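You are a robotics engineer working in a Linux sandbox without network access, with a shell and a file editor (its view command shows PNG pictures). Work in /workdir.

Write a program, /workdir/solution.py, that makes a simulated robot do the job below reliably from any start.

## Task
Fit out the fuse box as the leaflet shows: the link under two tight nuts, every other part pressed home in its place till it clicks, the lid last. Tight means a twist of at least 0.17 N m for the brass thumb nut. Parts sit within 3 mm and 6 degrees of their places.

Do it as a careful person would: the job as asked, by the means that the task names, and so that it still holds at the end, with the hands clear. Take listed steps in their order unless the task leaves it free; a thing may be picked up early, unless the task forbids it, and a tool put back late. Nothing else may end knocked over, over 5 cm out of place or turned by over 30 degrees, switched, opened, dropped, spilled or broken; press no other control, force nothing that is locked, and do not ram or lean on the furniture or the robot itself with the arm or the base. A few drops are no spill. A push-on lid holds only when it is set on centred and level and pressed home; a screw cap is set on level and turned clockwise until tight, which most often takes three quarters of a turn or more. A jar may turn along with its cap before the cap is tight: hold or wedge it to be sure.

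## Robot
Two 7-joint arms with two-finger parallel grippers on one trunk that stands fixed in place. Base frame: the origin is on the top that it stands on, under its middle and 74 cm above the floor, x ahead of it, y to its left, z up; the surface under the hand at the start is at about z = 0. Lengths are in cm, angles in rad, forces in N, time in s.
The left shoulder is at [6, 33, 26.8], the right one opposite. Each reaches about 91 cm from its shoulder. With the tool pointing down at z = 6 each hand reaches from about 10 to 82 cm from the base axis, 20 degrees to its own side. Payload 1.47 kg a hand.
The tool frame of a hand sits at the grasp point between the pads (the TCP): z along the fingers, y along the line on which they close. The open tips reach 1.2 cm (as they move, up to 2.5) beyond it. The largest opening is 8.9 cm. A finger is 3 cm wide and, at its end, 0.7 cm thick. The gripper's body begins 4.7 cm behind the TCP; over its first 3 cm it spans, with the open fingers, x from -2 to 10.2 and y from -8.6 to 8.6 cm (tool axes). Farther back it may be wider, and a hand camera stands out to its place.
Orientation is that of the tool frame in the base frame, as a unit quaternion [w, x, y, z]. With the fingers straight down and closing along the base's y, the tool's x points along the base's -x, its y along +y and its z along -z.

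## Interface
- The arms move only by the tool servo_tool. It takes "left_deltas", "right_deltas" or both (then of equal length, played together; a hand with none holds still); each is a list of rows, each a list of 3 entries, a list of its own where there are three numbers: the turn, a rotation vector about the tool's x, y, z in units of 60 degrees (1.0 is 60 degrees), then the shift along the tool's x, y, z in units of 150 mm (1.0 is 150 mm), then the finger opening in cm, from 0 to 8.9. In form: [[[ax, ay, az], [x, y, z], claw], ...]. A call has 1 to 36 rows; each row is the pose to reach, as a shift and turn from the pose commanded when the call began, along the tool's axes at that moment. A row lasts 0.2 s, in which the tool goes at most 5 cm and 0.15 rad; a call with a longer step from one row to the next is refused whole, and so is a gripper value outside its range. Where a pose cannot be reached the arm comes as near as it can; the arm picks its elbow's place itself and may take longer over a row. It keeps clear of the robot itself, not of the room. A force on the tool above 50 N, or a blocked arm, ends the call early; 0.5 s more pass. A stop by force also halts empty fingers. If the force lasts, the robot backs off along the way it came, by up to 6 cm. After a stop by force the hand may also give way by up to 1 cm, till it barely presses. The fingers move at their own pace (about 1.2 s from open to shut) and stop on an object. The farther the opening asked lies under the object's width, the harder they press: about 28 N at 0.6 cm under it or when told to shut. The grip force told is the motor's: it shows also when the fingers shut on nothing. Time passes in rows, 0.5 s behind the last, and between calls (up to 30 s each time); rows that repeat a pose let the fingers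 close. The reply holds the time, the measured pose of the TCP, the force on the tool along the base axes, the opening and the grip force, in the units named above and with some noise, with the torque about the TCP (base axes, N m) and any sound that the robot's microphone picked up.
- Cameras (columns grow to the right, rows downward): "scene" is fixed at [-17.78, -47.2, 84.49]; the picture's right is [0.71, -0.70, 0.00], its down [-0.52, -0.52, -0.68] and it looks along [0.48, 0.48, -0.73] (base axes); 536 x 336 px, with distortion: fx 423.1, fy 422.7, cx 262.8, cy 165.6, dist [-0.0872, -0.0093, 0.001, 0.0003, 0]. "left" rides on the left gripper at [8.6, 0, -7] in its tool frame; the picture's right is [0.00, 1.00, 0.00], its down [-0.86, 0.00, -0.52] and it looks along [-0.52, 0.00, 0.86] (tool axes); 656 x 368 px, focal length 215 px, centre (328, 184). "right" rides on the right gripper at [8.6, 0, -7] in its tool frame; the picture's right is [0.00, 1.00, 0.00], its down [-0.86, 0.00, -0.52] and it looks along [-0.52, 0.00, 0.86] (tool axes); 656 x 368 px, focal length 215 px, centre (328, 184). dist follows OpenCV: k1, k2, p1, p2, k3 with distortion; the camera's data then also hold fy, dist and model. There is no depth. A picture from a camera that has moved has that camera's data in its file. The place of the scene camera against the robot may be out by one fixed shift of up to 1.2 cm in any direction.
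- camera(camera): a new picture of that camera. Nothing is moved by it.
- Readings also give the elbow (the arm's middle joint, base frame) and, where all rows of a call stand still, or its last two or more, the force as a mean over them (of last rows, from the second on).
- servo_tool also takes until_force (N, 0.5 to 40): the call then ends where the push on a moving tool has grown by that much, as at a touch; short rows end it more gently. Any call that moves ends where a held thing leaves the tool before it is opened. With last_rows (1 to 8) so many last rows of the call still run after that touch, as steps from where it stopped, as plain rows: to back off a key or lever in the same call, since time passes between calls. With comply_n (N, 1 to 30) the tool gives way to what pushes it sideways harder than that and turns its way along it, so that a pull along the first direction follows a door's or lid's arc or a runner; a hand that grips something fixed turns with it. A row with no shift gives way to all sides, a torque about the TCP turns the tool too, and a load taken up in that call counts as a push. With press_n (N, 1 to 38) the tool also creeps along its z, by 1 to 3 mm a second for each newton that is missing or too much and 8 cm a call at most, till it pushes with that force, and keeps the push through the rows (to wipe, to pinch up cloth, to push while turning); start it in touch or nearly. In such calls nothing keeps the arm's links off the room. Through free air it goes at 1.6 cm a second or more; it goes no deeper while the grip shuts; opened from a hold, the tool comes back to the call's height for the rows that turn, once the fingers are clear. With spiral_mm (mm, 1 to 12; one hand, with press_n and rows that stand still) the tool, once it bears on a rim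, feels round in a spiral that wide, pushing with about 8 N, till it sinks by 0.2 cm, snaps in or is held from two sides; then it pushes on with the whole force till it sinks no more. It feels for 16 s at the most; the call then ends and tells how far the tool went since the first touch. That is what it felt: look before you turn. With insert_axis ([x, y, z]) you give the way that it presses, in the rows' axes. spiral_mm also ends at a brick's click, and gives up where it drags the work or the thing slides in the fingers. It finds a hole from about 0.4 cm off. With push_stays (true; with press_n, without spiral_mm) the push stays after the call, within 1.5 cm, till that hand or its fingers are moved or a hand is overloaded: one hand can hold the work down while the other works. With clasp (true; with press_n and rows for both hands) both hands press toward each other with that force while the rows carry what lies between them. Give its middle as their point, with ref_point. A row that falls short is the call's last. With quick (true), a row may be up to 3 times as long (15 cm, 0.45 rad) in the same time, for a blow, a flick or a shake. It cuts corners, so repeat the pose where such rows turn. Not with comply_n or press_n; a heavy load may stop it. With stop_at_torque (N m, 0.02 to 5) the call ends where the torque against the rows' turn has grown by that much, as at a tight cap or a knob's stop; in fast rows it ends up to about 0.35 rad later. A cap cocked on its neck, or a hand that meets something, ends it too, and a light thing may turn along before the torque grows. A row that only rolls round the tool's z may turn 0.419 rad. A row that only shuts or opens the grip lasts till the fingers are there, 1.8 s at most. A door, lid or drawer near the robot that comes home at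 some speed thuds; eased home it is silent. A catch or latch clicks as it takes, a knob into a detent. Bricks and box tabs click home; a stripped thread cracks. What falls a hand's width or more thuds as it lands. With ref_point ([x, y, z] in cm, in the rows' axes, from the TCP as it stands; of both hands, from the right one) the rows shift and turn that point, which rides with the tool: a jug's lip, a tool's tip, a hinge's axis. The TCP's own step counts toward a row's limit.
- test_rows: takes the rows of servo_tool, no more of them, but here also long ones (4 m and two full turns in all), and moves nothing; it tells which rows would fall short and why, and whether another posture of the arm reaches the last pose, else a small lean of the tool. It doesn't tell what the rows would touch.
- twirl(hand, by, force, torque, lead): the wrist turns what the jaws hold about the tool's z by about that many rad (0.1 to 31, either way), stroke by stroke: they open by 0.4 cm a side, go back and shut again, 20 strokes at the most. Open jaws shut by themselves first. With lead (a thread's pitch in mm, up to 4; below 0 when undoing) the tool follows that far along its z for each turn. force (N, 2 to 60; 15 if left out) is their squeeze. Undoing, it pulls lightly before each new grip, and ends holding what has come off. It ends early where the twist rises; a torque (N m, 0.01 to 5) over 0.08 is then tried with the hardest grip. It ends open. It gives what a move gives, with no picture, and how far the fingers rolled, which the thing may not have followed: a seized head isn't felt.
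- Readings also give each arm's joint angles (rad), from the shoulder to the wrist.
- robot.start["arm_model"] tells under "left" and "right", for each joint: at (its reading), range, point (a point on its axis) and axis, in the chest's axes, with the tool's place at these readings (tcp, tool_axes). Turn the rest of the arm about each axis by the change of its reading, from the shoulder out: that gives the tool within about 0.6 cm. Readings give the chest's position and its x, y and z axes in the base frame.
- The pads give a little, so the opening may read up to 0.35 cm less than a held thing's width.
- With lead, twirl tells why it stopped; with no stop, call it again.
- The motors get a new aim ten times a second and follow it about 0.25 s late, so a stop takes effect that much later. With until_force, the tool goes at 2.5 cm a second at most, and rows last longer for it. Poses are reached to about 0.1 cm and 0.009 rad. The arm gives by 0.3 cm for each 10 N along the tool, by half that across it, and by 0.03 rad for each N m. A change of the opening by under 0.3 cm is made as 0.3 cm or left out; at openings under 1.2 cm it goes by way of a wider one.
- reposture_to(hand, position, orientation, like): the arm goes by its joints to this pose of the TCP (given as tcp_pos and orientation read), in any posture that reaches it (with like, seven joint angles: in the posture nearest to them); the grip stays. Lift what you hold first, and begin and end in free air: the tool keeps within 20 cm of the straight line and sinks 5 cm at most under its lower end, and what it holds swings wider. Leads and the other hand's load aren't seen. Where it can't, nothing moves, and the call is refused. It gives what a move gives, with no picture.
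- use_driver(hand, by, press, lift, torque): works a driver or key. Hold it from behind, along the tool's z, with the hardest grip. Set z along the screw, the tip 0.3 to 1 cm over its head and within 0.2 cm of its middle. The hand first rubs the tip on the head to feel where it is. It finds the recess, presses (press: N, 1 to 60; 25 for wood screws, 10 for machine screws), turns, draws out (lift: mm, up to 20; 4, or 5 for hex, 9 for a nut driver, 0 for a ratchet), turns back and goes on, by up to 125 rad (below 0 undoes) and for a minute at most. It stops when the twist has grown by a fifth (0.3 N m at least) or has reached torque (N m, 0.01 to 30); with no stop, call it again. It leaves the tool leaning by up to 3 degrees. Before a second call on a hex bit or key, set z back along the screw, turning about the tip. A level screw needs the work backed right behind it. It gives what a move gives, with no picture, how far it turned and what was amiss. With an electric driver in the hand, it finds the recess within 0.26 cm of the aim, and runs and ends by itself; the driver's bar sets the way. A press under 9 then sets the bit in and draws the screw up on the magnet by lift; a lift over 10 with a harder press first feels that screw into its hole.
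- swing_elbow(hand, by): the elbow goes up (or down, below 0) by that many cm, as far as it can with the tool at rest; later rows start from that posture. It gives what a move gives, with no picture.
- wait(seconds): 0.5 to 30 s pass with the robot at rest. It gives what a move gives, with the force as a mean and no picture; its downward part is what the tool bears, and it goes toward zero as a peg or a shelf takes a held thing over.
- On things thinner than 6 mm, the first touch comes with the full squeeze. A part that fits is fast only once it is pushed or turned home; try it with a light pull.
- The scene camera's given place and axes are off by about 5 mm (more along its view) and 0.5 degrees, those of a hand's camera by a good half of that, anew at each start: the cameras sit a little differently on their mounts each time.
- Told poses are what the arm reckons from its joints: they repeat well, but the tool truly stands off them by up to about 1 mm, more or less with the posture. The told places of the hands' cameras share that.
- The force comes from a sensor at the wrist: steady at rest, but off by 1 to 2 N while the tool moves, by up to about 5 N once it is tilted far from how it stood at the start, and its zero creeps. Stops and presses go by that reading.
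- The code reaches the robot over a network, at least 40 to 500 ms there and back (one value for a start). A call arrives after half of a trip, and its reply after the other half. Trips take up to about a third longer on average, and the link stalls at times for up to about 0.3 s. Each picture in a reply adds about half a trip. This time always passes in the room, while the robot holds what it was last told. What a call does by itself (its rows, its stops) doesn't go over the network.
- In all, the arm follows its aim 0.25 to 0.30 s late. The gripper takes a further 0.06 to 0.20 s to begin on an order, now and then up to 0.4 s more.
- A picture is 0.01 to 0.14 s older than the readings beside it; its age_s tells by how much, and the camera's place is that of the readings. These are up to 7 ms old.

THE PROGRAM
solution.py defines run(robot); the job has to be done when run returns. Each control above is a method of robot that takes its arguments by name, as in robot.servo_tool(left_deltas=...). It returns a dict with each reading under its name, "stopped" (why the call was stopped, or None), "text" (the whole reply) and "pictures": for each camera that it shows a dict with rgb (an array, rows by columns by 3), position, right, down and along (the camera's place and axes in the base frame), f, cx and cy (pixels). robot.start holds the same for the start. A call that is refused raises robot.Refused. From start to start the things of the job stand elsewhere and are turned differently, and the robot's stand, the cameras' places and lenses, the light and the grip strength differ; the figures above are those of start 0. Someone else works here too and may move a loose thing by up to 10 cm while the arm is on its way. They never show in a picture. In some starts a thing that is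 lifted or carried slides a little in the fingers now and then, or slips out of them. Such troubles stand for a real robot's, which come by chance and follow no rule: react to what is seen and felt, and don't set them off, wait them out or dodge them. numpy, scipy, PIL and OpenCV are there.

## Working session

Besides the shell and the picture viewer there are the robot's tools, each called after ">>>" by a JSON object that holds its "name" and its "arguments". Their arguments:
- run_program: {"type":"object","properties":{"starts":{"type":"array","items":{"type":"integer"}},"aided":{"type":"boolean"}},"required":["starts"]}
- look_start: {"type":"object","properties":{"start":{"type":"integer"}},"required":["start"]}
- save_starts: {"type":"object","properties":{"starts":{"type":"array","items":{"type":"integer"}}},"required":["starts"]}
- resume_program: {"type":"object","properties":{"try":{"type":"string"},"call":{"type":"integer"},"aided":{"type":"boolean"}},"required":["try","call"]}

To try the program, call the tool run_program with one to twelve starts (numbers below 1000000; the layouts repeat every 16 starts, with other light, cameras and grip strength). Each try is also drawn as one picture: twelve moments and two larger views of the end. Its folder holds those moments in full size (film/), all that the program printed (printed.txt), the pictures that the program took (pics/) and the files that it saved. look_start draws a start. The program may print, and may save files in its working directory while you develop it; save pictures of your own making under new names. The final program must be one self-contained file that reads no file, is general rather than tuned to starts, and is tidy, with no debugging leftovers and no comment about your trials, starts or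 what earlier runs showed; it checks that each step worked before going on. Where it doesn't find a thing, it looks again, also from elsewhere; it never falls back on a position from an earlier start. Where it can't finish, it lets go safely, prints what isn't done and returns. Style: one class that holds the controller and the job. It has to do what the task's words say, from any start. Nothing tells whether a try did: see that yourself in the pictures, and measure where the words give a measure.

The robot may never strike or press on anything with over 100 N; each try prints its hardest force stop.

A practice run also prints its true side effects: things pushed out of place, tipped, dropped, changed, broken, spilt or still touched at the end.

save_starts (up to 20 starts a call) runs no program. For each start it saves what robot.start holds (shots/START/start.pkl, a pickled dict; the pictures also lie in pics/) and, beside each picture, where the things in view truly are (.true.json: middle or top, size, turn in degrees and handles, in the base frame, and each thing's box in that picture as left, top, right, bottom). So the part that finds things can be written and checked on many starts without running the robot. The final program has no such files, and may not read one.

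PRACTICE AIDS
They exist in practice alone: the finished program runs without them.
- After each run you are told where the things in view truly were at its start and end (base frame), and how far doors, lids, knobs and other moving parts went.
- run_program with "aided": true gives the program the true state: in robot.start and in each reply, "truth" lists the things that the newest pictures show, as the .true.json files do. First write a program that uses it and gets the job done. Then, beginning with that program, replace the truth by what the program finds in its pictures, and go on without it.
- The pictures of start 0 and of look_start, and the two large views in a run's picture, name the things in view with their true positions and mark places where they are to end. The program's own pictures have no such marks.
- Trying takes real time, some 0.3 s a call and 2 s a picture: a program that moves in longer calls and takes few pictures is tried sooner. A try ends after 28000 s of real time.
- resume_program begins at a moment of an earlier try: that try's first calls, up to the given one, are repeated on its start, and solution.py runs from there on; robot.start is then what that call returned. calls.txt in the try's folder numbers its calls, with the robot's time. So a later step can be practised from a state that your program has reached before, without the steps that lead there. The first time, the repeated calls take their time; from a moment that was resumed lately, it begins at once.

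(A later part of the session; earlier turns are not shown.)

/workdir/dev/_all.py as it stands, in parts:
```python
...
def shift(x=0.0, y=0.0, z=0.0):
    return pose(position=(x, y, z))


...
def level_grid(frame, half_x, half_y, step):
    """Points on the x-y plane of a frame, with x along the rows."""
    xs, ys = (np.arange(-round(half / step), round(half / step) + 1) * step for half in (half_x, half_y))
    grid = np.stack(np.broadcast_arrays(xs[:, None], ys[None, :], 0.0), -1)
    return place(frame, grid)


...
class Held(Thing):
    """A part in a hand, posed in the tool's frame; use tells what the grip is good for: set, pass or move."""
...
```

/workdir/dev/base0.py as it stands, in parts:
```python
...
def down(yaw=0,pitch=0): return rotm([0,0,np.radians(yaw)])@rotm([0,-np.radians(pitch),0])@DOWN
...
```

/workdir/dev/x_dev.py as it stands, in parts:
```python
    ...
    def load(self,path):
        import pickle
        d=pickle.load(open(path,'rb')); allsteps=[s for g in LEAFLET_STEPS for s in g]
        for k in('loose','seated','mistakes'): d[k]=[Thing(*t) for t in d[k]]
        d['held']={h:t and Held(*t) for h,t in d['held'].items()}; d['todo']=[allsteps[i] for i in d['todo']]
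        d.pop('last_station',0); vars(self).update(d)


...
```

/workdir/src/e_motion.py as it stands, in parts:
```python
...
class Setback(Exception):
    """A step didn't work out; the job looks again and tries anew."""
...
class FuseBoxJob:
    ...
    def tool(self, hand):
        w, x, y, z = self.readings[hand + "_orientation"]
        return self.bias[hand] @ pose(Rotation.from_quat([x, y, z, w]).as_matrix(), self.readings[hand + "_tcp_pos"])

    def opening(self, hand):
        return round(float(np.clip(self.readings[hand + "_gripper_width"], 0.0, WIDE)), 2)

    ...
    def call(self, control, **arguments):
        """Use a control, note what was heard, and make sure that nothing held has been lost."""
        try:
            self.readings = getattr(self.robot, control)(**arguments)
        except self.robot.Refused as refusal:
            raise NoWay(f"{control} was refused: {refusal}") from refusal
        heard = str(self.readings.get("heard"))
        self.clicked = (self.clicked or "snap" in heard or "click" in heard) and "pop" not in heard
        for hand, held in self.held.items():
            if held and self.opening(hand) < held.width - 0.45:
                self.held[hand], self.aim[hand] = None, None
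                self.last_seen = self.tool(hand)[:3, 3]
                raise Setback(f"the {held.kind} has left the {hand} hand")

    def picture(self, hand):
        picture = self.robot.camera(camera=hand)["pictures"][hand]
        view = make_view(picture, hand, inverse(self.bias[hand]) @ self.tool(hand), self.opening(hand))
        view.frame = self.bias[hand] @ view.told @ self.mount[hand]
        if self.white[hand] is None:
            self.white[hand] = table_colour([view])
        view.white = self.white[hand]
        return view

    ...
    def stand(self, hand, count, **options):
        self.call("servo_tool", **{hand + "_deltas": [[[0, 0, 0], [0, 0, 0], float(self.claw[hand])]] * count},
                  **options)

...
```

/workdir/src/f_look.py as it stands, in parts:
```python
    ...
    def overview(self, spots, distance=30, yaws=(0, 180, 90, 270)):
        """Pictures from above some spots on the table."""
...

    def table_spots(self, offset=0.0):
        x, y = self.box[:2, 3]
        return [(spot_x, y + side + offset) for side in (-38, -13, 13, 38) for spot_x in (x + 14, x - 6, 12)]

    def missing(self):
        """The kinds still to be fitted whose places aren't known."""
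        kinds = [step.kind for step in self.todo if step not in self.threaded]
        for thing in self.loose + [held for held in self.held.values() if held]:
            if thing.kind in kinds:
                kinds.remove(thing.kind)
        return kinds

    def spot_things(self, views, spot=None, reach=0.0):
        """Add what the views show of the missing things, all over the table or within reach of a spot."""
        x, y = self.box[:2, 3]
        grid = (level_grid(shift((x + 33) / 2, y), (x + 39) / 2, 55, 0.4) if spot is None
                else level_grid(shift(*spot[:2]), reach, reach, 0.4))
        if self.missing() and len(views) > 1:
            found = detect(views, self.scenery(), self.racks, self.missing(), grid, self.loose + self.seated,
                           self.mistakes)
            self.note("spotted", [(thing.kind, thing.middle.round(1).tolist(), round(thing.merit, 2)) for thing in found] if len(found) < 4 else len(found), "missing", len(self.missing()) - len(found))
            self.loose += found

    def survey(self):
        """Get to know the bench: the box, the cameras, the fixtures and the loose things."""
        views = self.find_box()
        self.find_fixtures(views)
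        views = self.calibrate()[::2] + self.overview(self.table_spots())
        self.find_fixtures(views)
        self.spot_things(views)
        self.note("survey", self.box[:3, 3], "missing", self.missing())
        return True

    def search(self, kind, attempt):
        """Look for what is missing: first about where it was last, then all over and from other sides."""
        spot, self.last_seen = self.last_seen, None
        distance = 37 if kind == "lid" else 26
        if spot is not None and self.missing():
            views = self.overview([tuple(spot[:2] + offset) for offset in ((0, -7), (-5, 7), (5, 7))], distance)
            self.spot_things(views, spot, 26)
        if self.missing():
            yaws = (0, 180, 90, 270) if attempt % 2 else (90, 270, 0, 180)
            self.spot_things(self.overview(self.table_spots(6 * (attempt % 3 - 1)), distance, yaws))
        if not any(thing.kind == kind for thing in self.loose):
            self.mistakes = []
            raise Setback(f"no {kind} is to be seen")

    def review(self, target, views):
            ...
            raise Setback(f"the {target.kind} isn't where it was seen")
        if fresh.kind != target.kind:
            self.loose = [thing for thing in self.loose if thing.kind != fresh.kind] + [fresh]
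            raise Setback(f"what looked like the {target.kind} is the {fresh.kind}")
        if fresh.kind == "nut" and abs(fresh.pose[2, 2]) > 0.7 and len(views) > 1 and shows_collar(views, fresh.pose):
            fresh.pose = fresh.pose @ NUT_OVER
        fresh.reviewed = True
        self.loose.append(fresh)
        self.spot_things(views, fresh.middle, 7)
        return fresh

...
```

```bash
cd /workdir && ls runs/047_start119/pics | tail -5; ls runs/047_start119/pics | wc -l; awk '$2>2050 && $2<2400' runs/047_start119/calls.txt | awk '{printf "%s:%s:%s ", $1,$2,substr($4,1,3)}' | fold -w 200
```

```text
995_left.png
997_left.json
997_left.png
999_left.json
999_left.png
836
831:2050.9:ser 832:2052.8:ser 833:2054.3:ser 834:2056.5:ser 835:2059.7:rep 836:2062.9:rep 837:2066.7:rep 838:2067.1:cam 839:2069.9:rep 840:2070.2:cam 841:2072.9:rep 842:2073.2:cam 843:2076.0:rep 844:2
076.4:cam 845:2078.6:rep 846:2078.9:cam 847:2082.3:rep 848:2082.6:cam 849:2084.6:rep 850:2084.9:cam 851:2087.2:rep 852:2087.6:cam 853:2091.2:rep 854:2096.0:rep 855:2096.3:cam 856:2098.6:rep 857:2098.9
:cam 858:2108.9:rep 859:2109.4:cam 860:2112.3:rep 861:2112.7:cam 862:2120.2:rep 863:2120.6:cam 864:2124.9:rep 865:2127.9:rep 866:2131.8:rep 867:2132.1:cam 868:2134.2:rep 869:2134.6:cam 870:2142.1:rep 
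871:2142.4:cam 872:2147.2:rep 873:2147.5:cam 874:2152.3:rep 875:2152.7:cam 876:2155.9:rep 877:2156.3:cam 878:2159.2:rep 879:2159.5:cam 880:2163.4:rep 881:2163.8:cam 882:2171.4:rep 883:2171.8:cam 884:2
174.8:rep 885:2175.2:cam 886:2177.7:rep 887:2178.0:cam 888:2181.6:rep 889:2182.0:cam 890:2184.1:rep 891:2184.4:cam 892:2187.9:rep 893:2188.3:cam 894:2190.2:rep 895:2190.6:cam 896:2192.9:rep 897:2193.3
:cam 898:2196.2:rep 899:2200.4:rep 900:2200.7:cam 901:2203.4:rep 902:2203.8:cam 903:2205.9:ser 904:2208.0:rep 905:2208.3:cam 906:2218.8:rep 907:2222.8:rep 908:2223.2:cam 909:2226.1:rep 910:2226.5:cam 
911:2231.4:rep 912:2234.8:rep 913:2237.2:rep 914:2237.6:cam 915:2240.5:rep 916:2240.8:cam 917:2248.2:rep 918:2248.6:cam 919:2253.9:rep 920:2254.2:cam 921:2259.0:rep 922:2259.4:cam 923:2267.1:rep 924:2
267.4:cam 925:2270.3:rep 926:2270.7:cam 927:2279.0:rep 928:2279.4:cam 929:2285.9:rep 930:2288.8:rep 931:2289.1:cam 932:2292.0:rep 933:2292.3:cam 934:2296.8:rep 935:2297.1:cam 936:2303.3:rep 937:2303.7
:cam 938:2305.9:rep 939:2306.2:cam 940:2308.9:rep 941:2309.3:cam 942:2311.2:rep 943:2311.6:cam 944:2314.0:rep 945:2314.3:cam 946:2317.1:rep 947:2321.2:rep 948:2321.6:cam 949:2323.6:rep 950:2323.9:cam 
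951:2330.5:rep 952:2330.8:cam 953:2336.6:rep 954:2336.9:cam 955:2339.1:rep 956:2339.5:cam 957:2346.9:rep 958:2347.3:cam 959:2350.9:rep 960:2354.1:rep 961:2358.9:rep 962:2359.2:cam 963:2362.1:rep 964:2
362.5:cam 965:2370.8:rep 966:2371.2:cam 967:2374.5:rep 968:2374.9:cam 969:2377.8:rep 970:2378.1:cam 971:2381.5:rep 972:2381.9:cam 973:2384.8:rep 974:2385.2:cam 975:2388.9:rep 976:2389.2:cam 977:2395.9
:rep 978:2398.0:rep 979:2398.4:cam 
```

```bash
cd /workdir && cat dev/rv.py dev/x_dev.py dev/x_run.py dev/x_exp.py; cat sb lg
```

```text
from ds import *
def unpickle_all(path):
    out=[]
    with open(path,'rb') as f:
        while True:
            try: out.append(pickle.load(f))
            except EOFError: return out
def rundir(r):
    return sorted(glob.glob(f'/workdir/runs/{r}*'))[0]
def views(r):
    d=rundir(r); pics=[(f,json.load(open(f))) for f in sorted(glob.glob(d+'/pics/*.json')) if 'true' not in f and '/000_' not in f and 'scene' not in f]
    out=[]; k=0
    for m in unpickle_all(d+'/views.pkl'):
        while k<len(pics) and np.abs(np.array(pics[k][1]['position'])-m['told'][:3,3]).max()>0.011: k+=1
        if k>=len(pics): break
        m['rgb']=np.ascontiguousarray(cv2.imread(pics[k][0][:-5]+'.png')[...,::-1]); m['file']=pics[k][0][:-5]+'.png'; k+=1
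        v=fat(m); out.append(v)
    return out
def state(r,n=None):
    fs=sorted(glob.glob(rundir(r)+'/state_*.pkl')); f=fs[-1] if n is None else [f for f in fs if int(f[-8:-4])<=n][-1]
    from mock import Mock
    j=FuseBoxJob(Mock(0)); d=pickle.load(open(f,'rb')); allsteps=[s for g in LEAFLET_STEPS for s in g]
    for k in('loose','seated','mistakes'): d[k]=[Thing(*t) for t in d[k]]
    d['held']={h:t and Held(*t) for h,t in d['held'].items()}; d['todo']=[allsteps[i] for i in d['todo']]
    d.pop("last_station",0); vars(j).update(d); j.note=lambda *a: print(*a); j.dump=lambda *a:0; j.save=lambda:0
    return j
def save(name,im): cv2.imwrite(f'/workdir/v/{name}.png',np.ascontiguousarray(im[...,::-1]))
    def note(self, *items):
        import numpy as np
        np.set_printoptions(precision=2,suppress=True,linewidth=200)
        f=lambda x: f'{x:.2f}' if isinstance(x,float) else str(np.array(x)) if isinstance(x,tuple) and x and isinstance(x[0],float) else str(x)
        print(f'[{self.robot.count} t{self.readings.get("time",0):.0f}]',*map(f,items),file=self.log,flush=True)

    def dump(self, name, *items):
        import pickle
        def slim(x):
            if isinstance(x,list): return [slim(y) for y in x]
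            if isinstance(x,Thing): return (x.kind,x.pose)
            if hasattr(x,'rgb'): return {k:v for k,v in vars(x).items() if k not in('tone','open','maps')}|{'white':self.white[x.hand]}
            return x
        pickle.dump(slim(list(items)),open(f'{name}_{self.robot.count:04d}.pkl','wb'))

    def save(self):
        import pickle
        d={k:v for k,v in vars(self).items() if k not in('robot','log','readings','picture','threaded')}
        for k in('loose','seated','mistakes'): d[k]=[(t.kind,t.pose,t.merit) for t in d[k]]
        d['held']={h:t and (t.kind,t.pose,t.width,t.use) for h,t in d['held'].items()}
        allsteps=[s for g in LEAFLET_STEPS for s in g]; d['todo']=[i for i,s in enumerate(allsteps) if any(s is t for t in d['todo'])]
        pickle.dump(d,open(f'state_{self.robot.count:04d}.pkl','wb'))

    def load(self,path):
        import pickle
        d=pickle.load(open(path,'rb')); allsteps=[s for g in LEAFLET_STEPS for s in g]
        for k in('loose','seated','mistakes'): d[k]=[Thing(*t) for t in d[k]]
        d['held']={h:t and Held(*t) for h,t in d['held'].items()}; d['todo']=[allsteps[i] for i in d['todo']]
        d.pop('last_station',0); vars(self).update(d)


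class Counting:
    def __init__(s,robot,count=0):
        s.r=robot; s.Refused=robot.Refused; s.start=robot.start; s.count=count; s.truth=[]; s.cf=open('calls.pkl','wb')
    def near(s,T,tool=None,p=None):
        t=min(s.truth,key=lambda t:np.linalg.norm(np.array(t['centre'])-T[:3,3]),default=None)
        if tool is not None: return t and ('err',((p-t['centre'])@tool[:3,:3]).round(2).tolist(),t['tilt'])
        return t and (t['name'],t['centre'],t['yaw'],t['tilt'])
    def __getattr__(s,n):
        def f(**k):
            try: r=getattr(s.r,n)(**k)
            except s.Refused as e:
                s.job.note('REFUSED',n,str(e)[:200],k.get('hand'),k.get('position')); raise
            s.count+=1
            import pickle; pickle.dump((s.count,n,k,{a:b for a,b in r.items() if a not in('pictures','truth')},dict(s.job.aim),dict(s.job.bias)),s.cf); s.cf.flush()
            if 'truth' in r and n=='camera': s.truth=r['truth']
            if r.get('stopped') and not('as was asked' in r['stopped'] or 'amount asked' in r['stopped']): s.job.note('STOPPED',n,r['stopped'])
            return r
        return f


def dev_job(robot,state=None):
    import pickle
    R=Counting(robot,int(state[-8:-4]) if state else 0)
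    if state: R.start={**pickle.load(open('/workdir/shots/0/start.pkl','rb')),**robot.start}
    j=FuseBoxJob(R); j.log=open('log.txt','w'); R.job=j
    plain=j.picture; vf=open('views.pkl','wb')
    def picture(hand):
        v=plain(hand); v.n=R.count
        pickle.dump({k:x for k,x in vars(v).items() if k not in('tone','open','maps','rgb')}|{'white':j.white[hand],'truth':R.truth},vf); vf.flush()
        return v
    j.picture=picture
    if state: j.load(state)
    return j


def run(robot):
    dev_job(robot).run()
def run(robot):
    import glob,pickle
    for f,n in eval(open('/workdir/dev/resume.txt').read()).items():
        d,c=f.split(':'); calls=[]
        with open(f'/workdir/runs/{d}/calls.pkl','rb') as fh:
            while not calls or calls[-1][0]<int(c): calls.append(pickle.load(fh))
        if np.linalg.norm(np.array(calls[-1][3]['left_joint angles']+calls[-1][3]['right_joint angles'])-np.r_[robot.start['left_joint angles'],robot.start['right_joint angles']])<0.2: break
    j=dev_job(robot,f'/workdir/runs/{d}/state_{int(c):04d}.pkl')
    import shutil; shutil.copy(f'/workdir/runs/{d}/state_{int(c):04d}.pkl','.')
    for step in j.todo[:n]: j.fit(step)
    print([s.kind for s in j.todo])
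#!/usr/bin/env bash
# ./sb RUN : setbacks of all starts
for d in runs/$1_start*; do echo "== $d $(tail -1 $d/log.txt | cut -d']' -f1)"; grep -e SETBACK -e Error -e ' drag ' $d/log.txt | sed 's/SETBACK //; s/ t[0-9]*\]/]/; s/  */ /g' | cut -c1-${W:-90} | head -${N:-22}; done
#!/usr/bin/env bash
# ./lg RUN START [from] [to] : condensed log
grep -v "lower 6\|closed\| press \|lower 5" runs/$1_start$2/log.txt | sed 's/reposture_to it found no way there; nothing moved//; s/\(\.[0-9]\)[0-9]\{4,\}/\1/g; s/  */ /g; s/; the commanded pose.*//' | awk -v a=${3:-0} -v b=${4:-99999} '{n=substr($1,2)+0; if(n>=a&&n<=b)print}' | uniq | cut -c1-${W:-150}
```

```bash
cd /workdir && awk '$1>800 && $1<842' runs/047_start119/calls.txt | tr '\n' ';'; echo; python3 - <<'E'
import json,glob,numpy as np
for f in sorted(glob.glob('/workdir/runs/047_start119/pics/*.json')):
    if 'true' in f: continue
    n=int(f.split('/')[-1].split('_')[0])
    if 810<=n<=860:
        d=json.load(open(f)); print(f.split('/')[-1],np.round(d['position'],1),np.round(d['along'],2))
E
```

```text
801 1982.2 s servo_tool;802 1984.5 s servo_tool;803 1986.6 s servo_tool;804 1989.1 s servo_tool;805 1991.2 s servo_tool;806 1993.0 s servo_tool;807 1994.5 s servo_tool;808 1996.6 s servo_tool;809 1999.5 s reposture_to;810 2002.2 s servo_tool;811 2008.2 s reposture_to;812 2009.5 s servo_tool;813 2009.8 s camera;814 2011.4 s servo_tool;815 2017.9 s reposture_to;816 2018.3 s camera;817 2021.0 s servo_tool;818 2023.4 s servo_tool;819 2025.7 s servo_tool;820 2027.7 s servo_tool;821 2029.6 s servo_tool;822 2034.6 s reposture_to;823 2036.2 s servo_tool;824 2039.0 s reposture_to;825 2039.3 s camera;826 2039.9 s camera;827 2041.8 s servo_tool;828 2044.1 s servo_tool;829 2046.2 s servo_tool;830 2048.7 s servo_tool;831 2050.9 s servo_tool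;832 2052.8 s servo_tool;833 2054.3 s servo_tool;834 2056.5 s servo_tool;835 2059.7 s reposture_to;836 2062.9 s reposture_to;837 2066.7 s reposture_to;838 2067.1 s camera;839 2069.9 s reposture_to;840 2070.2 s camera;841 2072.9 s reposture_to;
817_right.json [23.3  9.3 13.1] [ 0.53  0.76 -0.38]
818_left.json [44.  24.8 17.4] [-0.52 -0.   -0.86]
831_right.json [ 35.3 -16.3  14.8] [ 0.27 -0.32 -0.91]
834_right.json [ 47.  -15.3  16.5] [-0.4  -0.34 -0.85]
846_left.json [34.8 12.5 16.5] [-0.75 -0.61 -0.27]
847_right.json [ 20.3 -14.5   8.8] [-0.12  0.97 -0.21]
860_right.json [23.4  7.  13.2] [ 0.53  0.76 -0.38]
```

```bash
cd /workdir && grep camera runs/047_start119/calls.txt | awk '{printf "%s ",$1}' | cut -c1-1500; echo; ls runs/047_start119/pics/*.png | xargs -n1 basename | cut -d_ -f1 | sort -n | tr '\n' ' ' | cut -c1-1800; wc -l runs/047_start119/calls.txt
```

```text
2 4 7 9 11 13 15 17 21 23 25 27 29 32 34 36 38 42 44 46 48 50 52 54 56 61 65 77 78 92 94 101 103 105 108 110 112 114 116 118 120 122 125 127 129 135 137 139 156 158 179 182 262 266 269 285 287 368 372 382 383 405 409 421 422 434 435 449 453 465 466 481 482 497 500 502 514 515 527 528 542 545 556 557 571 572 587 591 602 603 616 617 630 633 645 646 659 660 674 677 688 691 701 702 715 716 729 731 742 743 756 757 770 773 785 786 799 800 813 816 825 826 838 840 842 844 846 848 850 852 855 857 859 861 863 867 869 871 873 875 877 879 881 883 885 887 889 891 893 895 897 900 902 905 908 910 914 916 918 920 922 924 926 928 931 933 935 937 939 941 943 945 948 950 952 954 956 958 962 964 966 968 970 972 974 976 979 981 983 985 987 989 991 993 996 998 1000 1002 1004 1008 1010 1012 1014 1016 1018 1020 1022 1024 1026 1028 1030 1032 1034 1036 1038 1041 1043 1046 1049 1051 1055 1057 1059 1061 1063 1065 1067 1069 1074 1076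 1090 1095 1097 1099 1101 1103 1105 1107 1109 1111 1114 1116 1121 1124 1134 1135 1146 1147 1161 1165 1181 1186 1188 1190 1192 1194 1196 1198 1200 1203 1205 1208 1210 1223 1228 1230 1232 1234 1236 1238 1240 1242 1244 1246 1249 1251 1254 1256 1266 1267 1280 1281 1296 1299 1312 1314 1318 1320 1322 1326 1328 1330 1332 1334 1336 1338 1340 1345 1347 1357 1358 1369 1370 1384 1388 1400 1401 1412 1413 1425 1427 1429 1431 1433 1435 1437 1439 1442 1444 1446 1448 1450 1454 1456 1458 1460 1462 1464 1466 1468 1470 1472 1474 1476 1478 1480 1482 1484 1487 1489 1492 1495 1497 1501 1503 1505 1

000 000 000 002 004 008 010 013 015 018 020 026 028 031 033 036 039 042 044 047 052 055 058 061 063 066 069 071 077 082 096 097 114 117 125 127 129 133 135 137 140 142 144 146 148 152 154 157 164 166 169 188 190 213 216 305 309 312 329 331 417 422 432 433 456 460 472 473 486 487 501 505 517 518 535 536 551 554 557 569 570 582 583 598 601 612 613 627 628 644 648 659 660 674 675 688 691 703 704 717 719 733 736 747 750 760 761 775 776 789 791 802 803 817 818 831 834 846 847 860 861 875 878 887 888 900 902 904 906 908 910 912 914 918 920 922 924 926 930 932 934 936 938 940 942 944 946 948 950 952 954 956 958 960 963 965 969 972 974 978 980 982 984 986 988 990 992 995 997 999 1001 1003 1005 1007 1009 1012 1014 1017 1019 1021 1023 1027 1029 1031 1033 1035 1037 1039 1041 1044 1046 1048 1050 1052 1054 1056 1058 1061 1063 1065 1067 1069 1074 1076 1078 1080 1082 1084 1086 1088 1090 1092 1094 1096 1098 1100 1102 1104 1107 1109 1112 1115 1117 1121 1123 1125 1127 1129 1132 1134 1136 1141 1143 1157 1162 1164 1166 1168 1170 1172 1174 1176 1178 1181 1183 1189 1192 1202 1203 1214 1215 1229 1233 1249 1254 1257 1259 1261 1263 1265 1267 1269 1272 1274 1277 1279 1292 1297 1299 1301 1303 1305 1307 1309 1311 1313 1315 1318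 1320 1323 1325 1336 1337 1350 1351 1366 1369 1382 1384 1388 1390 1392 1396 1398 1400 1402 1404 1406 1408 1410 1416 1418 1428 1429 1440 1441 1455 1459 1471 1472 1483 1484 1497 1499 1501 1503 1505 1507 1509 1511 1514 1516 1518 1520 1522 1526 1528 1530 1532 1534 1536 1538 1540 1542 1544 1546 1548 1550 1552 1554 1556 1559 1561 1564 1567 1569 1573 1575 1578 1580 1582 1584 1586 1588 1591 1593 1595 1597 1599 1601 1603 1605 1608 1610 1612 1614 1616 1618 1622 1624 1626 1628 1630 1632 1634 1636 1639 1641 1643 1645 1647 1649 1651 1653 1656 1658 1661 1663 1665 1669 1671 1673 1675 1677 
1659 runs/047_start119/calls.txt
```

```bash
cd /workdir && python3 - <<'E'
import json,glob,numpy as np
fs=sorted((f for f in glob.glob('/workdir/runs/047_start119/pics/*.json') if 'true' not in f),key=lambda f:int(f.split('/')[-1].split('_')[0]))
for f in fs:
    n=int(f.split('/')[-1].split('_')[0])
    if 875<=n<=1240:
        d=json.load(open(f)); p=np.array(d['position']); a=np.array(d['along']); print(f.split('/')[-1][:-5],np.round(p).astype(int),'->',np.round(p-a*p[2]/a[2])[:2].astype(int),end=' | ')
E
```

```text
875_right [ 28 -18  17] -> [ 28 -10] | 878_right [ 20 -11  20] -> [ 32 -11] | 887_left [34 43 19] -> [34 10] | 888_right [44 20 18] -> [33 20] | 900_left [49 -3 26] -> [49  4] | 902_left [29 -3 26] -> [29  4] | 904_left [ 5  4 26] -> [12  4] | 906_left [49 23 26] -> [49 30] | 908_left [29 23 26] -> [29 30] | 910_left [49 48 26] -> [49 55] | 912_left [29 48 26] -> [29 55] | 914_left [19 55 26] -> [12 55] | 918_right [ 49 -28  26] -> [ 49 -21] | 920_right [ 29 -28  26] -> [ 29 -21] | 922_right [ 42 -15  26] -> [ 49 -15] | 924_right [ 22 -15  26] -> [ 29 -15] | 926_right [ 12 -22  26] -> [ 12 -15] | 930_left [42 10 26] -> [49 10] | 932_left [22 10 26] -> [29 10] | 934_left [12 17 26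] -> [12 10] | 936_left [56 36 26] -> [49 36] | 938_left [22 36 26] -> [29 36] | 940_left [42 61 26] -> [49 61] | 942_left [22 61 26] -> [29 61] | 944_left [12 68 26] -> [12 61] | 946_left [49  9 26] -> [49 16] | 948_left [29  9 26] -> [29 16] | 950_left [ 5 16 26] -> [12 16] | 952_left [49 35 26] -> [49 42] | 954_left [29 35 26] -> [29 42] | 956_left [49 60 26] -> [49 67] | 958_left [29 60 26] -> [29 67] | 960_left [19 67 26] -> [12 67] | 963_right [ 49 -16  26] -> [49 -9] | 965_right [ 29 -16  26] -> [29 -9] | 969_right [19 -9 26] -> [12 -9] | 972_right [ 42 -21  26] -> [ 49 -21] | 974_right [ 22 -21  26] -> [ 29 -21] | 978_left [42  4 26] -> [49  4] | 980_left [22  4 26] -> [29  4] | 982_left [12 11 26] -> [12  4] | 984_left [56 30 26] -> [49 30] | 986_left [22 30 26] -> [29 30] | 988_left [42 55 26] -> [49 55] | 990_left [22 55 26] -> [29 55] | 992_left [12 48 26] -> [12 55] | 995_left [49  3 26] -> [49 10] | 997_left [29  3 26] -> [29 10] | 999_left [19 10 26] -> [12 10] | 1001_left [49 29 26] -> [49 36] | 1003_left [29 29 26] -> [29 36] | 1005_left [49 54 26] -> [49 61] | 1007_left [29 54 26] -> [29 61] | 1009_left [19 61 26] -> [12 61] | 1012_right [ 49 -22  26] -> [ 49 -15] | 1014_right [ 29 -22  26] -> [ 29 -15] | 1017_right [  5 -15  26] -> [ 12 -15] | 1019_right [42 -9 26] -> [49 -9] | 1021_right [22 -9 26] -> [29 -9] | 1023_right [ 12 -16  26] -> [12 -9] | 1027_left [42 16 26] -> [49 16] | 1029_left [22 16 26] -> [29 16] | 1031_left [12 23 26] -> [12 16] | 1033_left [42 42 26] -> [49 42] | 1035_left [22 42 26] -> [29 42] | 1037_left [42 67 26] -> [49 67] | 1039_left [22 67 26] -> [29 67] | 1041_left [12 74 26] -> [12 67] | 1044_left [49 -3 26] -> [49  4] | 1046_left [29 -3 26] -> [29  4] | 1048_left [ 5  4 26] -> [12  4] | 1050_left [49 23 26] -> [49 30] | 1052_left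 [29 23 26] -> [29 30] | 1054_left [49 48 26] -> [49 55] | 1056_left [29 48 26] -> [29 55] | 1058_left [19 55 26] -> [12 55] | 1061_right [ 49 -28  26] -> [ 49 -21] | 1063_right [ 29 -28  26] -> [ 29 -21] | 1065_right [ 42 -15  26] -> [ 49 -15] | 1067_right [ 22 -15  26] -> [ 29 -15] | 1069_right [ 12 -22  26] -> [ 12 -15] | 1074_left [42 10 26] -> [49 10] | 1076_left [22 10 26] -> [29 10] | 1078_left [12 17 26] -> [12 10] | 1080_left [56 36 26] -> [49 36] | 1082_left [22 36 26] -> [29 36] | 1084_left [42 61 26] -> [49 61] | 1086_left [22 61 26] -> [29 61] | 1088_left [12 68 26] -> [12 61] | 1090_left [49  9 26] -> [49 16] | 1092_left [29  9 26] -> [29 16] | 1094_left [ 5 16 26] -> [12 16] | 1096_left [49 35 26] -> [49 42] | 1098_left [29 35 26] -> [29 42] | 1100_left [49 60 26] -> [49 67] | 1102_left [29 60 26] -> [29 67] | 1104_left [19 67 26] -> [12 67] | 1107_right [ 49 -16  26] -> [49 -9] | 1109_right [ 29 -16  26] -> [29 -9] | 1112_right [19 -9 26] -> [12 -9] | 1115_right [ 42 -21  26] -> [ 49 -21] | 1117_right [ 22 -21  26] -> [ 29 -21] | 1121_left [42  4 26] -> [49  4] | 1123_left [22  4 26] -> [29  4] | 1125_left [12 11 26] -> [12  4] | 1127_left [56 30 26] -> [49 30] | 1129_left [22 30 26] -> [29 30] | 1132_left [42 55 26] -> [49 55] | 1134_left [22 55 26] -> [29 55] | 1136_left [12 48 26] -> [12 55] | 1141_right [14 23 15] -> [14 16] | 1143_right [26 16 15] -> [13 16] | 1157_right [19 10 23] -> [19 23] | 1162_left [14 16 26] -> [14  9] | 1164_left [49 -3 26] -> [49  4] | 1166_left [29 -3 26] -> [29  4] | 1168_left [ 5  4 26] -> [12  4] | 1170_left [49 23 26] -> [49 30] | 1172_left [29 23 26] -> [29 30] | 1174_left [49 48 26] -> [49 55] | 1176_left [29 48 26] -> [29 55] | 1178_left [19 55 26] -> [12 55] | 1181_right [ 49 -28  26] -> [ 49 -21] | 1183_right [ 29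 -28  26] -> [ 29 -21] | 1189_left [13  4 15] -> [18 -1] | 1192_left [25  6 17] -> [18 -1] | 1202_right [ 35 -13  16] -> [-11  24] | 1203_left [20 14  9] -> [ 15 -26] | 1214_left [29 53 19] -> [29 20] | 1215_right [39 29 17] -> [29 29] | 1229_left [16  3 18] -> [ 7 16] | 1233_left [11 18 18] -> [ 6 14] | 
```

```bash
cd /workdir && python3 - <<'E'
import json,glob,numpy as np
fs=sorted((f for f in glob.glob('/workdir/runs/047_start119/pics/*.json') if 'true' not in f),key=lambda f:int(f.split('/')[-1].split('_')[0]))
for f in fs:
    n=int(f.split('/')[-1].split('_')[0])
    if 640<=n<=880:
        d=json.load(open(f)); p=np.array(d['position']); a=np.array(d['along']); print(f.split('/')[-1][:-5],np.round(p).astype(int),'->',np.round(p-a*p[2]/a[2])[:2].astype(int),end=' | ')
E
echo; awk '$1>675 && $1<712' runs/047_start119/calls.txt | tr '\n' ';'
```

```text
644_right [ 26 -25  15] -> [ 27 -18] | 648_right [ 18 -16  17] -> [ 28 -18] | 659_left [35 13 16] -> [-12 -25] | 660_right [ 20 -15   9] -> [15 26] | 674_right [23 17 13] -> [42 43] | 675_left [44 32 17] -> [33 32] | 688_right [41  4 15] -> [38 -2] | 691_right [47 -6 17] -> [38 -2] | 703_left [35 13 17] -> [-12 -25] | 704_right [ 20 -15   9] -> [15 27] | 717_right [23 14 13] -> [42 41] | 719_left [44 29 17] -> [33 29] | 733_right [69 -8 15] -> [ 64 -12] | 736_right [ 70 -19  17] -> [ 64 -12] | 747_right [24  3 15] -> [18  2] | 750_right [19 -8 17] -> [18  2] | 760_left [35 13 16] -> [-12 -25] | 761_right [ 20 -15   9] -> [15 26] | 775_right [23 12 13] -> [42 38] | 776_left [44 27 17] -> [34 27] | 789_right [ 27 -30  15] -> [ 31 -25] | 791_right [ 39 -31  17] -> [ 31 -24] | 802_left [35 13 17] -> [-11 -24] | 803_right [ 20 -15   9] -> [15 26] | 817_right [23  9 13] -> [42 36] | 818_left [44 25 17] -> [33 25] | 831_right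 [ 35 -16  15] -> [ 40 -22] | 834_right [ 47 -15  17] -> [ 39 -22] | 846_left [35 13 17] -> [-12 -25] | 847_right [ 20 -15   9] -> [15 26] | 860_right [23  7 13] -> [42 33] | 861_left [44 22 17] -> [33 22] | 875_right [ 28 -18  17] -> [ 28 -10] | 878_right [ 20 -11  20] -> [ 32 -11] | 
676 1737.8 s reposture_to;677 1738.2 s camera;678 1740.2 s servo_tool;679 1742.6 s servo_tool;680 1745.0 s servo_tool;681 1746.9 s servo_tool;682 1748.8 s servo_tool;683 1750.7 s servo_tool;684 1751.7 s reposture_to;685 1753.9 s servo_tool;686 1757.0 s reposture_to;687 1759.1 s servo_tool;688 1759.5 s camera;689 1761.1 s servo_tool;690 1763.7 s reposture_to;691 1764.0 s camera;692 1766.7 s servo_tool;693 1769.2 s servo_tool;694 1771.5 s servo_tool;695 1773.4 s servo_tool;696 1775.3 s servo_tool;697 1778.1 s reposture_to;698 1779.6 s servo_tool;699 1781.8 s reposture_to;700 1784.6 s reposture_to;701 1784.9 s camera;702 1785.5 s camera;703 1787.6 s servo_tool;704 1789.6 s servo_tool;705 1791.5 s servo_tool;706 1793.2 s servo_tool;707 1795.0 s servo_tool;708 1797.3 s reposture_to;709 1799.5 s reposture_to;710 1803.1 s reposture_to;711 1805.9 s servo_tool;
```

```bash
cd /workdir && cp solution.py dev/final_047.py && cat > solution.py <<'E'
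def run(robot):
    s = robot.start
    print(s.get("stopped"), s.get("heard"), s["right_gripper_width"], s["right_gripper_force"], s["right_tcp_pos"], s["right_wrist_force"])
    r = robot.camera(camera="right")
    print([t for t in r.get("truth", []) if "green" in t["name"]])
    r = robot.wait(seconds=1)
    print(r["right_gripper_width"], r["right_gripper_force"])
E
```

```text
(no output)
```

>>> {"name": "resume_program", "arguments": {"try": "047_start119", "call": 683, "aided": true}}

```text
start 119: the program ran to its end; ended at 1745 s after 2 calls; force stops 0; side effects: none; picture: runs/048_start119/film.png
truly, at the start (base frame, cm): copper link middle [23.8, 11.5, 0.8], turned 169.0 degrees; brass thumb nut middle [14.1, 56.4, 0.8], turned -7.0 degrees; brass thumb nut middle [8.2, 47.3, 0.8], turned -143.0 degrees; white relay middle [48.8, 20.8, 1.4], turned 133.0 degrees; round flasher middle [54.0, -2.3, 1.4], turned 8.0 degrees; black relay middle [29.0, 9.3, 1.8], turned -92.0 degrees; purple relay middle [40.2, -12.5, 1.4], turned 93.0 degrees; red fuse middle [27.2, -18.0, 0.5], turned 169.0 degrees; green fuse middle [63.9, -11.8, 0.5], turned -52.0 degrees; blue fuse middle [35.7, 10.3, 1.3], turned -76.0 degrees; orange fuse middle [39.8, -21.3, 0.5], turned 40.0 degrees; yellow fuse middle [38.3, -2.1, 0.5], turned -23.0 degrees; red fuse middle [31.2, 6.1, 0.5], turned 179.0 degrees; blue fuse middle [31.1, -24.6, 0.5], turned -39.0 degrees; fuse puller middle [28.4, -11.0, 2.7], turned -90.0 degrees; fuse box lid middle [34.5, 50.9, 3.4], turned 180.0 degrees
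truly, at the end (base frame, cm): copper link middle [32.9, 15.5, 5.4], turned -90.0 degrees; brass thumb nut middle [30.4, 15.6, 5.6], turned -148.0 degrees; brass thumb nut middle [35.4, 15.6, 5.6], turned -128.0 degrees; brown relay middle [39.8, 31.0, 4.4], turned 90.0 degrees; white relay middle [39.8, 27.0, 4.4], turned -90.0 degrees; round flasher middle [39.7, 23.0, 4.5], turned 89.0 degrees; black relay middle [39.8, 19.0, 4.4], turned -90.0 degrees; purple relay middle [39.8, 15.0, 4.4], turned 90.0 degrees; red fuse middle [35.3, 31.8, 4.1], turned -90.0 degrees; green fuse middle [65.6, -31.3, 0.5], turned -126.0 degrees; blue fuse middle [35.7, 10.3, 1.3], turned -76.0 degrees; orange fuse middle [39.8, -21.3, 0.5], turned 40.0 degrees; yellow fuse middle [35.2, 29.4, 4.1], turned -90.0 degrees; red fuse middle [31.2, 6.1, 0.5], turned 179.0 degrees; blue fuse middle [31.1, -24.6, 0.5], turned -39.0 degrees; fuse puller middle [28.4, -11.0, 2.7], turned -90.0 degrees
stopped in row 4 (right hand): the held thing left the tool; the commanded pose is now the measured one thud 1.61 0.0 [57.98, -19.0, 14.55] [0.1, 0.0, -1.4]
[{'name': 'green fuse', 'centre': [65.6, -31.3, 0.5], 'size': [0.9, 2.9, 3.4], 'yaw': -126.0, 'tilt': 90, 'foot_top_z': [0.0, 0.9]}]
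1.61 0.1
```

```bash
cd /workdir && cat > solution.py <<'E'
def run(robot):
    s = robot.start
    print(s["text"])
    r = robot.camera(camera="right")
    print([t for t in r.get("truth", []) if "green" in t["name"]])
E
```

```text
(no output)
```

>>> {"name": "resume_program", "arguments": {"try": "047_start119", "call": 684, "aided": true}}

```text
start 119: the program ran to its end; ended at 1749 s after 1 calls; force stops 0; side effects: fb green1 is still touched; picture: runs/049_start119/film.png
truly, at the start (base frame, cm): copper link middle [23.8, 11.5, 0.8], turned 169.0 degrees; brass thumb nut middle [14.1, 56.4, 0.8], turned -7.0 degrees; brass thumb nut middle [8.2, 47.3, 0.8], turned -143.0 degrees; white relay middle [48.8, 20.8, 1.4], turned 133.0 degrees; round flasher middle [54.0, -2.3, 1.4], turned 8.0 degrees; black relay middle [29.0, 9.3, 1.8], turned -92.0 degrees; purple relay middle [40.2, -12.5, 1.4], turned 93.0 degrees; red fuse middle [27.2, -18.0, 0.5], turned 169.0 degrees; green fuse middle [63.9, -11.8, 0.5], turned -52.0 degrees; blue fuse middle [35.7, 10.3, 1.3], turned -76.0 degrees; orange fuse middle [39.8, -21.3, 0.5], turned 40.0 degrees; yellow fuse middle [38.3, -2.1, 0.5], turned -23.0 degrees; red fuse middle [31.2, 6.1, 0.5], turned 179.0 degrees; blue fuse middle [31.1, -24.6, 0.5], turned -39.0 degrees; fuse puller middle [28.4, -11.0, 2.7], turned -90.0 degrees; fuse box lid middle [34.5, 50.9, 3.4], turned 180.0 degrees
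truly, at the end (base frame, cm): copper link middle [32.9, 15.5, 5.4], turned -90.0 degrees; brass thumb nut middle [30.4, 15.6, 5.6], turned -148.0 degrees; brass thumb nut middle [35.4, 15.6, 5.6], turned -128.0 degrees; brown relay middle [39.8, 31.0, 4.4], turned 90.0 degrees; white relay middle [39.8, 27.0, 4.4], turned -90.0 degrees; round flasher middle [39.7, 23.0, 4.5], turned 89.0 degrees; black relay middle [39.8, 19.0, 4.4], turned -90.0 degrees; purple relay middle [39.8, 15.0, 4.4], turned 90.0 degrees; red fuse middle [35.3, 31.8, 4.1], turned -90.0 degrees; yellow fuse middle [7.5, 15.4, 0.5], turned 33.0 degrees; green fuse middle [57.8, -25.9, 14.6], turned -1.0 degrees; orange fuse middle [39.8, -21.3, 0.5], turned 40.0 degrees; green fuse middle [17.8, 1.8, 0.5], turned -81.0 degrees; orange fuse middle [14.3, 15.9, 0.5], turned -179.0 degrees; yellow fuse middle [35.2, 29.4, 4.1], turned -90.0 degrees; red fuse middle [31.2, 6.1, 0.5], turned 179.0 degrees
time: 1747.8
left_tcp_pos: [24.09, 66.07, 30.04]
left_orientation: [0.0, 0.94, 0.34, 0.001]
left_wrist_force: [0.3, -0.8, 0.0]
left_moment: [0.13, 0.03, 0.0]
left_gripper_width: 1.61
left_gripper_force: 0.0
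left_joint angles: [-1.098, -0.347, 0.023, 2.182, 0.009, 1.306, -0.384]
left_elbow: [3.79, 28.49, 56.1]
right_tcp_pos: [57.52, -25.92, 16.95]
right_orientation: [-0.143, 0.002, 0.99, -0.001]
right_wrist_force: [0.2, 0.0, -1.6]
right_moment: [-0.01, 0.11, -0.06]
right_gripper_width: 2.87
right_gripper_force: 28.1
right_joint angles: [-0.183, 0.476, 0.38, 1.576, -0.122, 1.405, -2.916]
right_elbow: [23.81, -34.3, 50.6]
chest position: [0.0, -0.0, 26.8]
chest axes: [[1.0, 0.0, 0.0], [0.0, 1.0, 0.0], [0.0, 0.0, 1.0]]
[{'name': 'green fuse', 'centre': [57.8, -25.9, 14.6], 'size': [0.9, 2.9, 3.4], 'yaw': -1.0, 'tilt': 106, 'foot_top_z': [13.7, 15.5]}, {'name': 'green fuse', 'centre': [17.8, 1.8, 0.5], 'size': [0.9, 2.9, 3.4], 'yaw': -81.0, 'tilt': 90, 'foot_top_z': [0.0, 0.9]}]
```

```bash
cd /workdir && cp dev/final_047.py solution.py; grep -h -B3 -A1 "stopped on its way" runs/*/log.txt | cut -c1-220 | tail -30; cat > /tmp/drops.py <<'E'
import glob,re,pickle,sys
import numpy as np
def unp(path):
    out=[]
    with open(path,'rb') as f:
        while True:
            try: out.append(pickle.load(f))
            except Exception: return out
for d in sorted(glob.glob('/workdir/runs/0[34]*')):
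    try: L=open(d+'/log.txt').read()
    except: continue
    ev=re.findall(r'\[(\d+) t\d+\] SETBACK the (.*) has left the (\w+) hand',L)
    if not ev: continue
    try: C={c[0]:c for c in unp(d+'/calls.pkl')}
    except: continue
    for n,k,h in ev:
        n=int(n)
        if n not in C: continue
        print(d[-13:],n,k,h,C[n][1][:5],[(C[i][3].get(h+'_gripper_width')) for i in range(n-1,n+3) if i in C],np.round(C[n][3][h+'_tcp_pos']),str(C[n][3].get('stopped'))[:40],C[n][3].get('heard'), '|',str(C.get(n+1,[0,0,0,{}])[3].get('stopped'))[:30])
E
./py /tmp/drops.py
```

```text
[859 t1938] closed 2.89 [-0.4 -0.2 -0.1] 28.10
[863 t1945] aside red fuse [19.68 -6.9   0.64] [ 0.31  0.   -0.95] [0.21 2.15]
[866 t1948] STOPPED reposture_to stopped (left hand): the force on the tool passed its limit at 50 N (the readings are from after the stop); the commanded pose is now the measured one
[866 t1950] SETBACK the left arm has stopped on its way
[874 t1970] review red fuse red fuse 0.37 0.29 [18.06 -6.9   0.43] [0. 1. 0.]
--
[368 t1044] closed 4.00 [-1.  -0.7  0.5] 27.10
[369 t1046] REFUSED reposture_to it found no way there; nothing moved right [31.97749308100568, -23.972828681233604, 28.001018895776017]
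[371 t1050] STOPPED reposture_to stopped (right hand): the force on the tool passed its limit at 63 N (the readings are from after the stop); the commanded pose is now the measured one
[371 t1052] SETBACK the right arm has stopped on its way
[373 t1053] STOPPED reposture_to stopped (right hand): the force on the tool passed its limit at 50 N (the readings are from after the stop); the commanded pose is now the measured one
[373 t1055] SETBACK the right arm has stopped on its way
[376 t1059] STOPPED reposture_to stopped (right hand): the force on the tool passed its limit at 55 N (the readings are from after the stop); the commanded pose is now the measured one
[376 t1060] SETBACK the right arm has stopped on its way
[378 t1062] STOPPED reposture_to stopped (right hand): the force on the tool passed its limit at 50 N (the readings are from after the stop); the commanded pose is now the measured one
[378 t1064] SETBACK the right arm has stopped on its way
[383 t1073] aside flasher [33.98 30.98  1.24] [ 0.  0. -1.] [0.18 0.11]
s/032_start68 932 red fuse right repos [2.88, 1.6, 1.6, 1.6] [ 12. -11.  12.] stopped (right hand): the held thing lef None | None
s/032_start74 646 orange fuse left repos [2.89, 1.6, 1.6, None] [23.  8. 14.] stopped (left hand): the held thing left thud | None
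s/032_start78 1030 lid left servo [1.6, 0.19, 0.19, None] [39. 39. 15.] stopped in row 5 (left hand): the held t None | None
s/033_start78 1032 lid left servo [1.6, 0.24, 0.24, None] [39. 39. 15.] stopped in row 5 (left hand): the held t None | None
s/036_start78 1099 lid left repos [1.6, 0.32, 0.32, 0.32] [32. -1. 29.] stopped (left hand): the held thing left thud | None
s/036_start78 1160 lid left repos [1.6, 0.32, 0.32, 0.32] [30. 15. 28.] stopped (left hand): the held thing left None | None
s/038_start82 511 purple relay right repos [2.81, 1.47, 1.47, None] [ 19. -10.  12.] stopped (right hand): the held thing lef thud | None
s/038_start92 737 orange fuse left repos [2.89, 1.6, 1.6, None] [20. -5. 16.] stopped (left hand): the held thing left thud | None
/043_start105 943 yellow fuse right repos [3.36, 2.2, 2.2, None] [34. -7. 11.] stopped (right hand): the held thing lef None | None
/043_start105 1055 red fuse right servo [2.87, 1.61, 1.61, None] [36. -8. 10.] stopped in row 5 (right hand): the held  None | None
/044_start111 442 black relay left repos [2.81, 1.6, 1.6, None] [23.  1. 13.] stopped (left hand): the held thing left None | None
/044_start111 1061 blue fuse left repos [2.88, 1.6, 1.6, 1.6] [16.  8.  9.] stopped (left hand): the held thing left None | None
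```

```bash
cd /workdir && grep -B2 -A1 "passed its limit" runs/03[89]*/log.txt runs/04*/log.txt | sed 's/(the readings.*//; s/runs.//; s/.log.txt//' | cut -c1-200 | tail -40; head -c 600 runs/047_start118/calls.txt | tail -c 100; grep -v "servo_tool$\|camera$\|reposture_to$" runs/047_start118/calls.txt runs/047_start121/calls.txt | head
```

```text
26 49.1 s reposture_to
27 49.2 s camera
28 52.1 s reposture_to
29 52.1 s camera
30 56.9 s repostureruns/047_start118/calls.txt:71 180.8 s swing_elbow
runs/047_start118/calls.txt:111 303.7 s twirl
runs/047_start118/calls.txt:193 578.7 s twirl
runs/047_start121/calls.txt:1 1.5 s swing_elbow
runs/047_start121/calls.txt:122 333.9 s twirl
runs/047_start121/calls.txt:228 677.4 s twirl
runs/047_start121/calls.txt:639 1490.0 s swing_elbow
runs/047_start121/calls.txt:682 1563.2 s swing_elbow
```

```bash
cd /workdir && cat dev/sub.py | head -20 && python3 - <<'E'
import sys; sys.path.insert(0,'dev')
def sub(p,a,b):
    s=open(p).read(); assert s.count(a)==1,(p,a,s.count(a)); open(p,'w').write(s.replace(a,b))
f='src/f_look.py'
sub(f,'''    def table_spots(self, offset=0.0):
        x, y = self.box[:2, 3]
        return [(spot_x, y + side + offset) for side in (-38, -13, 13, 38) for spot_x in (x + 14, x - 6, 12)]
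''','''    def table_spots(self, spread=1.0):
        """Spots about the box; with a spread of 1.4 they lie near the table's edges."""
        x, y = self.box[:2, 3]
        return [(spot_x, y + side * spread) for side in (-38, -13, 13, 38)
                for spot_x in (x - 16 + 30 * spread, x - 6, 12 / spread)]
''')
sub(f,'''    def spot_things(self, views, spot=None, reach=0.0):
        """Add what the views show of the missing things, all over the table or within reach of a spot."""
        x, y = self.box[:2, 3]
        grid = (level_grid(shift((x + 33) / 2, y), (x + 39) / 2, 55, 0.4) if spot is None
''','''    def spot_things(self, views, reach, spot=None):
        """Add what the views show of the missing things, within reach of a spot or else to both sides of the box."""
        x, y = self.box[:2, 3]
        grid = (level_grid(shift((x + 35) / 2, y), (x + 41) / 2, reach, 0.4) if spot is None
''')
sub(f,'''        self.spot_things(views)
''','''        self.spot_things(views, 55)
''')
sub(f,'''        spot, self.last_seen = self.last_seen, None
        distance = 37 if kind == "lid" else 26
        if spot is not None and self.missing():
            views = self.overview([tuple(spot[:2] + offset) for offset in ((0, -7), (-5, 7), (5, 7))], distance)
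            self.spot_things(views, spot, 26)
        if self.missing():
            yaws = (0, 180, 90, 270) if attempt % 2 else (90, 270, 0, 180)
            self.spot_things(self.overview(self.table_spots(6 * (attempt % 3 - 1)), distance, yaws))
''','''        distance, spread = 37 if kind == "lid" else 26, (1.15, 1.15, 1.4, 0.9, 1.4)[attempt % 5]
        yaws = (0, 180, 90, 270) if attempt % 2 else (90, 270, 0, 180)
        if self.last_seen is not None and self.missing():
            spots = [tuple(self.last_seen[:2] + offset) for offset in ((0, -7), (-5, 7), (5, 7))]
            self.spot_things(self.overview(spots, distance, yaws), 26, self.last_seen)
        self.last_seen = None
        if self.missing():
            self.spot_things(self.overview(self.table_spots(spread), distance, yaws), 30 + 25 * spread)
''')
sub(f,'self.spot_things(views, fresh.middle, 7)','self.spot_things(views, 7, fresh.middle)')
f='src/e_motion.py'
sub(f,'''            if held and self.opening(hand) < held.width - 0.45:
                self.held[hand], self.aim[hand] = None, None
                self.last_seen = self.tool(hand)[:3, 3]
                raise Setback(f"the {held.kind} has left the {hand} hand")
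''','''            if held and self.opening(hand) < held.width - 0.45:
                raise self.slipped(hand)

    def slipped(self, hand):
        """The setback when fingers have closed further; a thing that still hangs in them is fit only to be laid down."""
        held, self.held[hand], self.aim[hand] = self.held[hand], None, None
        self.last_seen = self.tool(hand)[:3, 3]
        self.stand(hand, 3)
        if self.opening(hand) < self.claw[hand] + 0.25:
            return Setback(f"the {held.kind} has left the {hand} hand")
        self.held[hand] = Held(held.kind, shift(z=1) @ held.pose, self.opening(hand), "move")
        return Setback(f"the {held.kind} has slid in the {hand} hand")
''')
E
grep -n "spot_things\|table_spots" src/*.py dev/*.py | cut -c1-140; awk 'length>120' src/*.py | grep -v "self.note\|self.dump"
```

```text
def sub(f,a,b,n=1):
    f='/workdir/src/'+f if '/' not in f else f
    s=open(f).read(); assert a in s,(f,a); open(f,'w').write(s.replace(a,b) if n==0 else s.replace(a,b,n))
def cut(f,a,b,new):
    f='/workdir/src/'+f if '/' not in f else f
    s=open(f).read(); i=s.index(a); k=s.index(b,i) if b else len(s); open(f,'w').write(s[:i]+new+s[k:])
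src/f_look.py:82:    def table_spots(self, spread=1.0):
src/f_look.py:96:    def spot_things(self, views, reach, spot=None):
src/f_look.py:111:        views = self.calibrate()[::2] + self.overview(self.table_spots())
src/f_look.py:113:        self.spot_things(views, 55)
src/f_look.py:123:            self.spot_things(self.overview(spots, distance, yaws), 26, self.last_seen)
src/f_look.py:126:            self.spot_things(self.overview(self.table_spots(spread), distance, yaws), 30 + 25 * spread)
src/f_look.py:161:        self.spot_things(views, 7, fresh.middle)
dev/_all.py:1597:    def table_spots(self, offset=0.0):
dev/_all.py:1609:    def spot_things(self, views, spot=None, reach=0.0):
dev/_all.py:1624:        views = self.calibrate()[::2] + self.overview(self.table_spots())
dev/_all.py:1626:        self.spot_things(views)
dev/_all.py:1636:            self.spot_things(views, spot, 26)
dev/_all.py:1639:            self.spot_things(self.overview(self.table_spots(6 * (attempt % 3 - 1)), distance, yaws))
dev/_all.py:1674:        self.spot_things(views, fresh.middle, 7)
dev/final_047.py:1597:    def table_spots(self, offset=0.0):
dev/final_047.py:1609:    def spot_things(self, views, spot=None, reach=0.0):
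dev/final_047.py:1623:        views = self.calibrate()[::2] + self.overview(self.table_spots())
dev/final_047.py:1625:        self.spot_things(views)
dev/final_047.py:1634:            self.spot_things(views, spot, 26)
dev/final_047.py:1637:            self.spot_things(self.overview(self.table_spots(6 * (attempt % 3 - 1)), distance, yaws))
dev/final_047.py:1671:        self.spot_things(views, fresh.middle, 7)
dev/mem.py:15:t=time.time(); j.spot_things(vs); print('things',rss(),time.time()-t)
        """The setback when fingers have closed further; a thing that still hangs in them is fit only to be laid down."""
```

```bash
cd /workdir && python3 - <<'E'
import sys; sys.path.insert(0,'dev')
from sub import sub
sub('e_motion.py','"""The setback when fingers have closed further; a thing that still hangs in them is fit only to be laid down."""','"""The setback when the fingers have closed further; what still hangs in them is only to be laid down."""')
E
./mk dev/x_dev.py dev/x_run.py
```

```text
2377 solution.py
```

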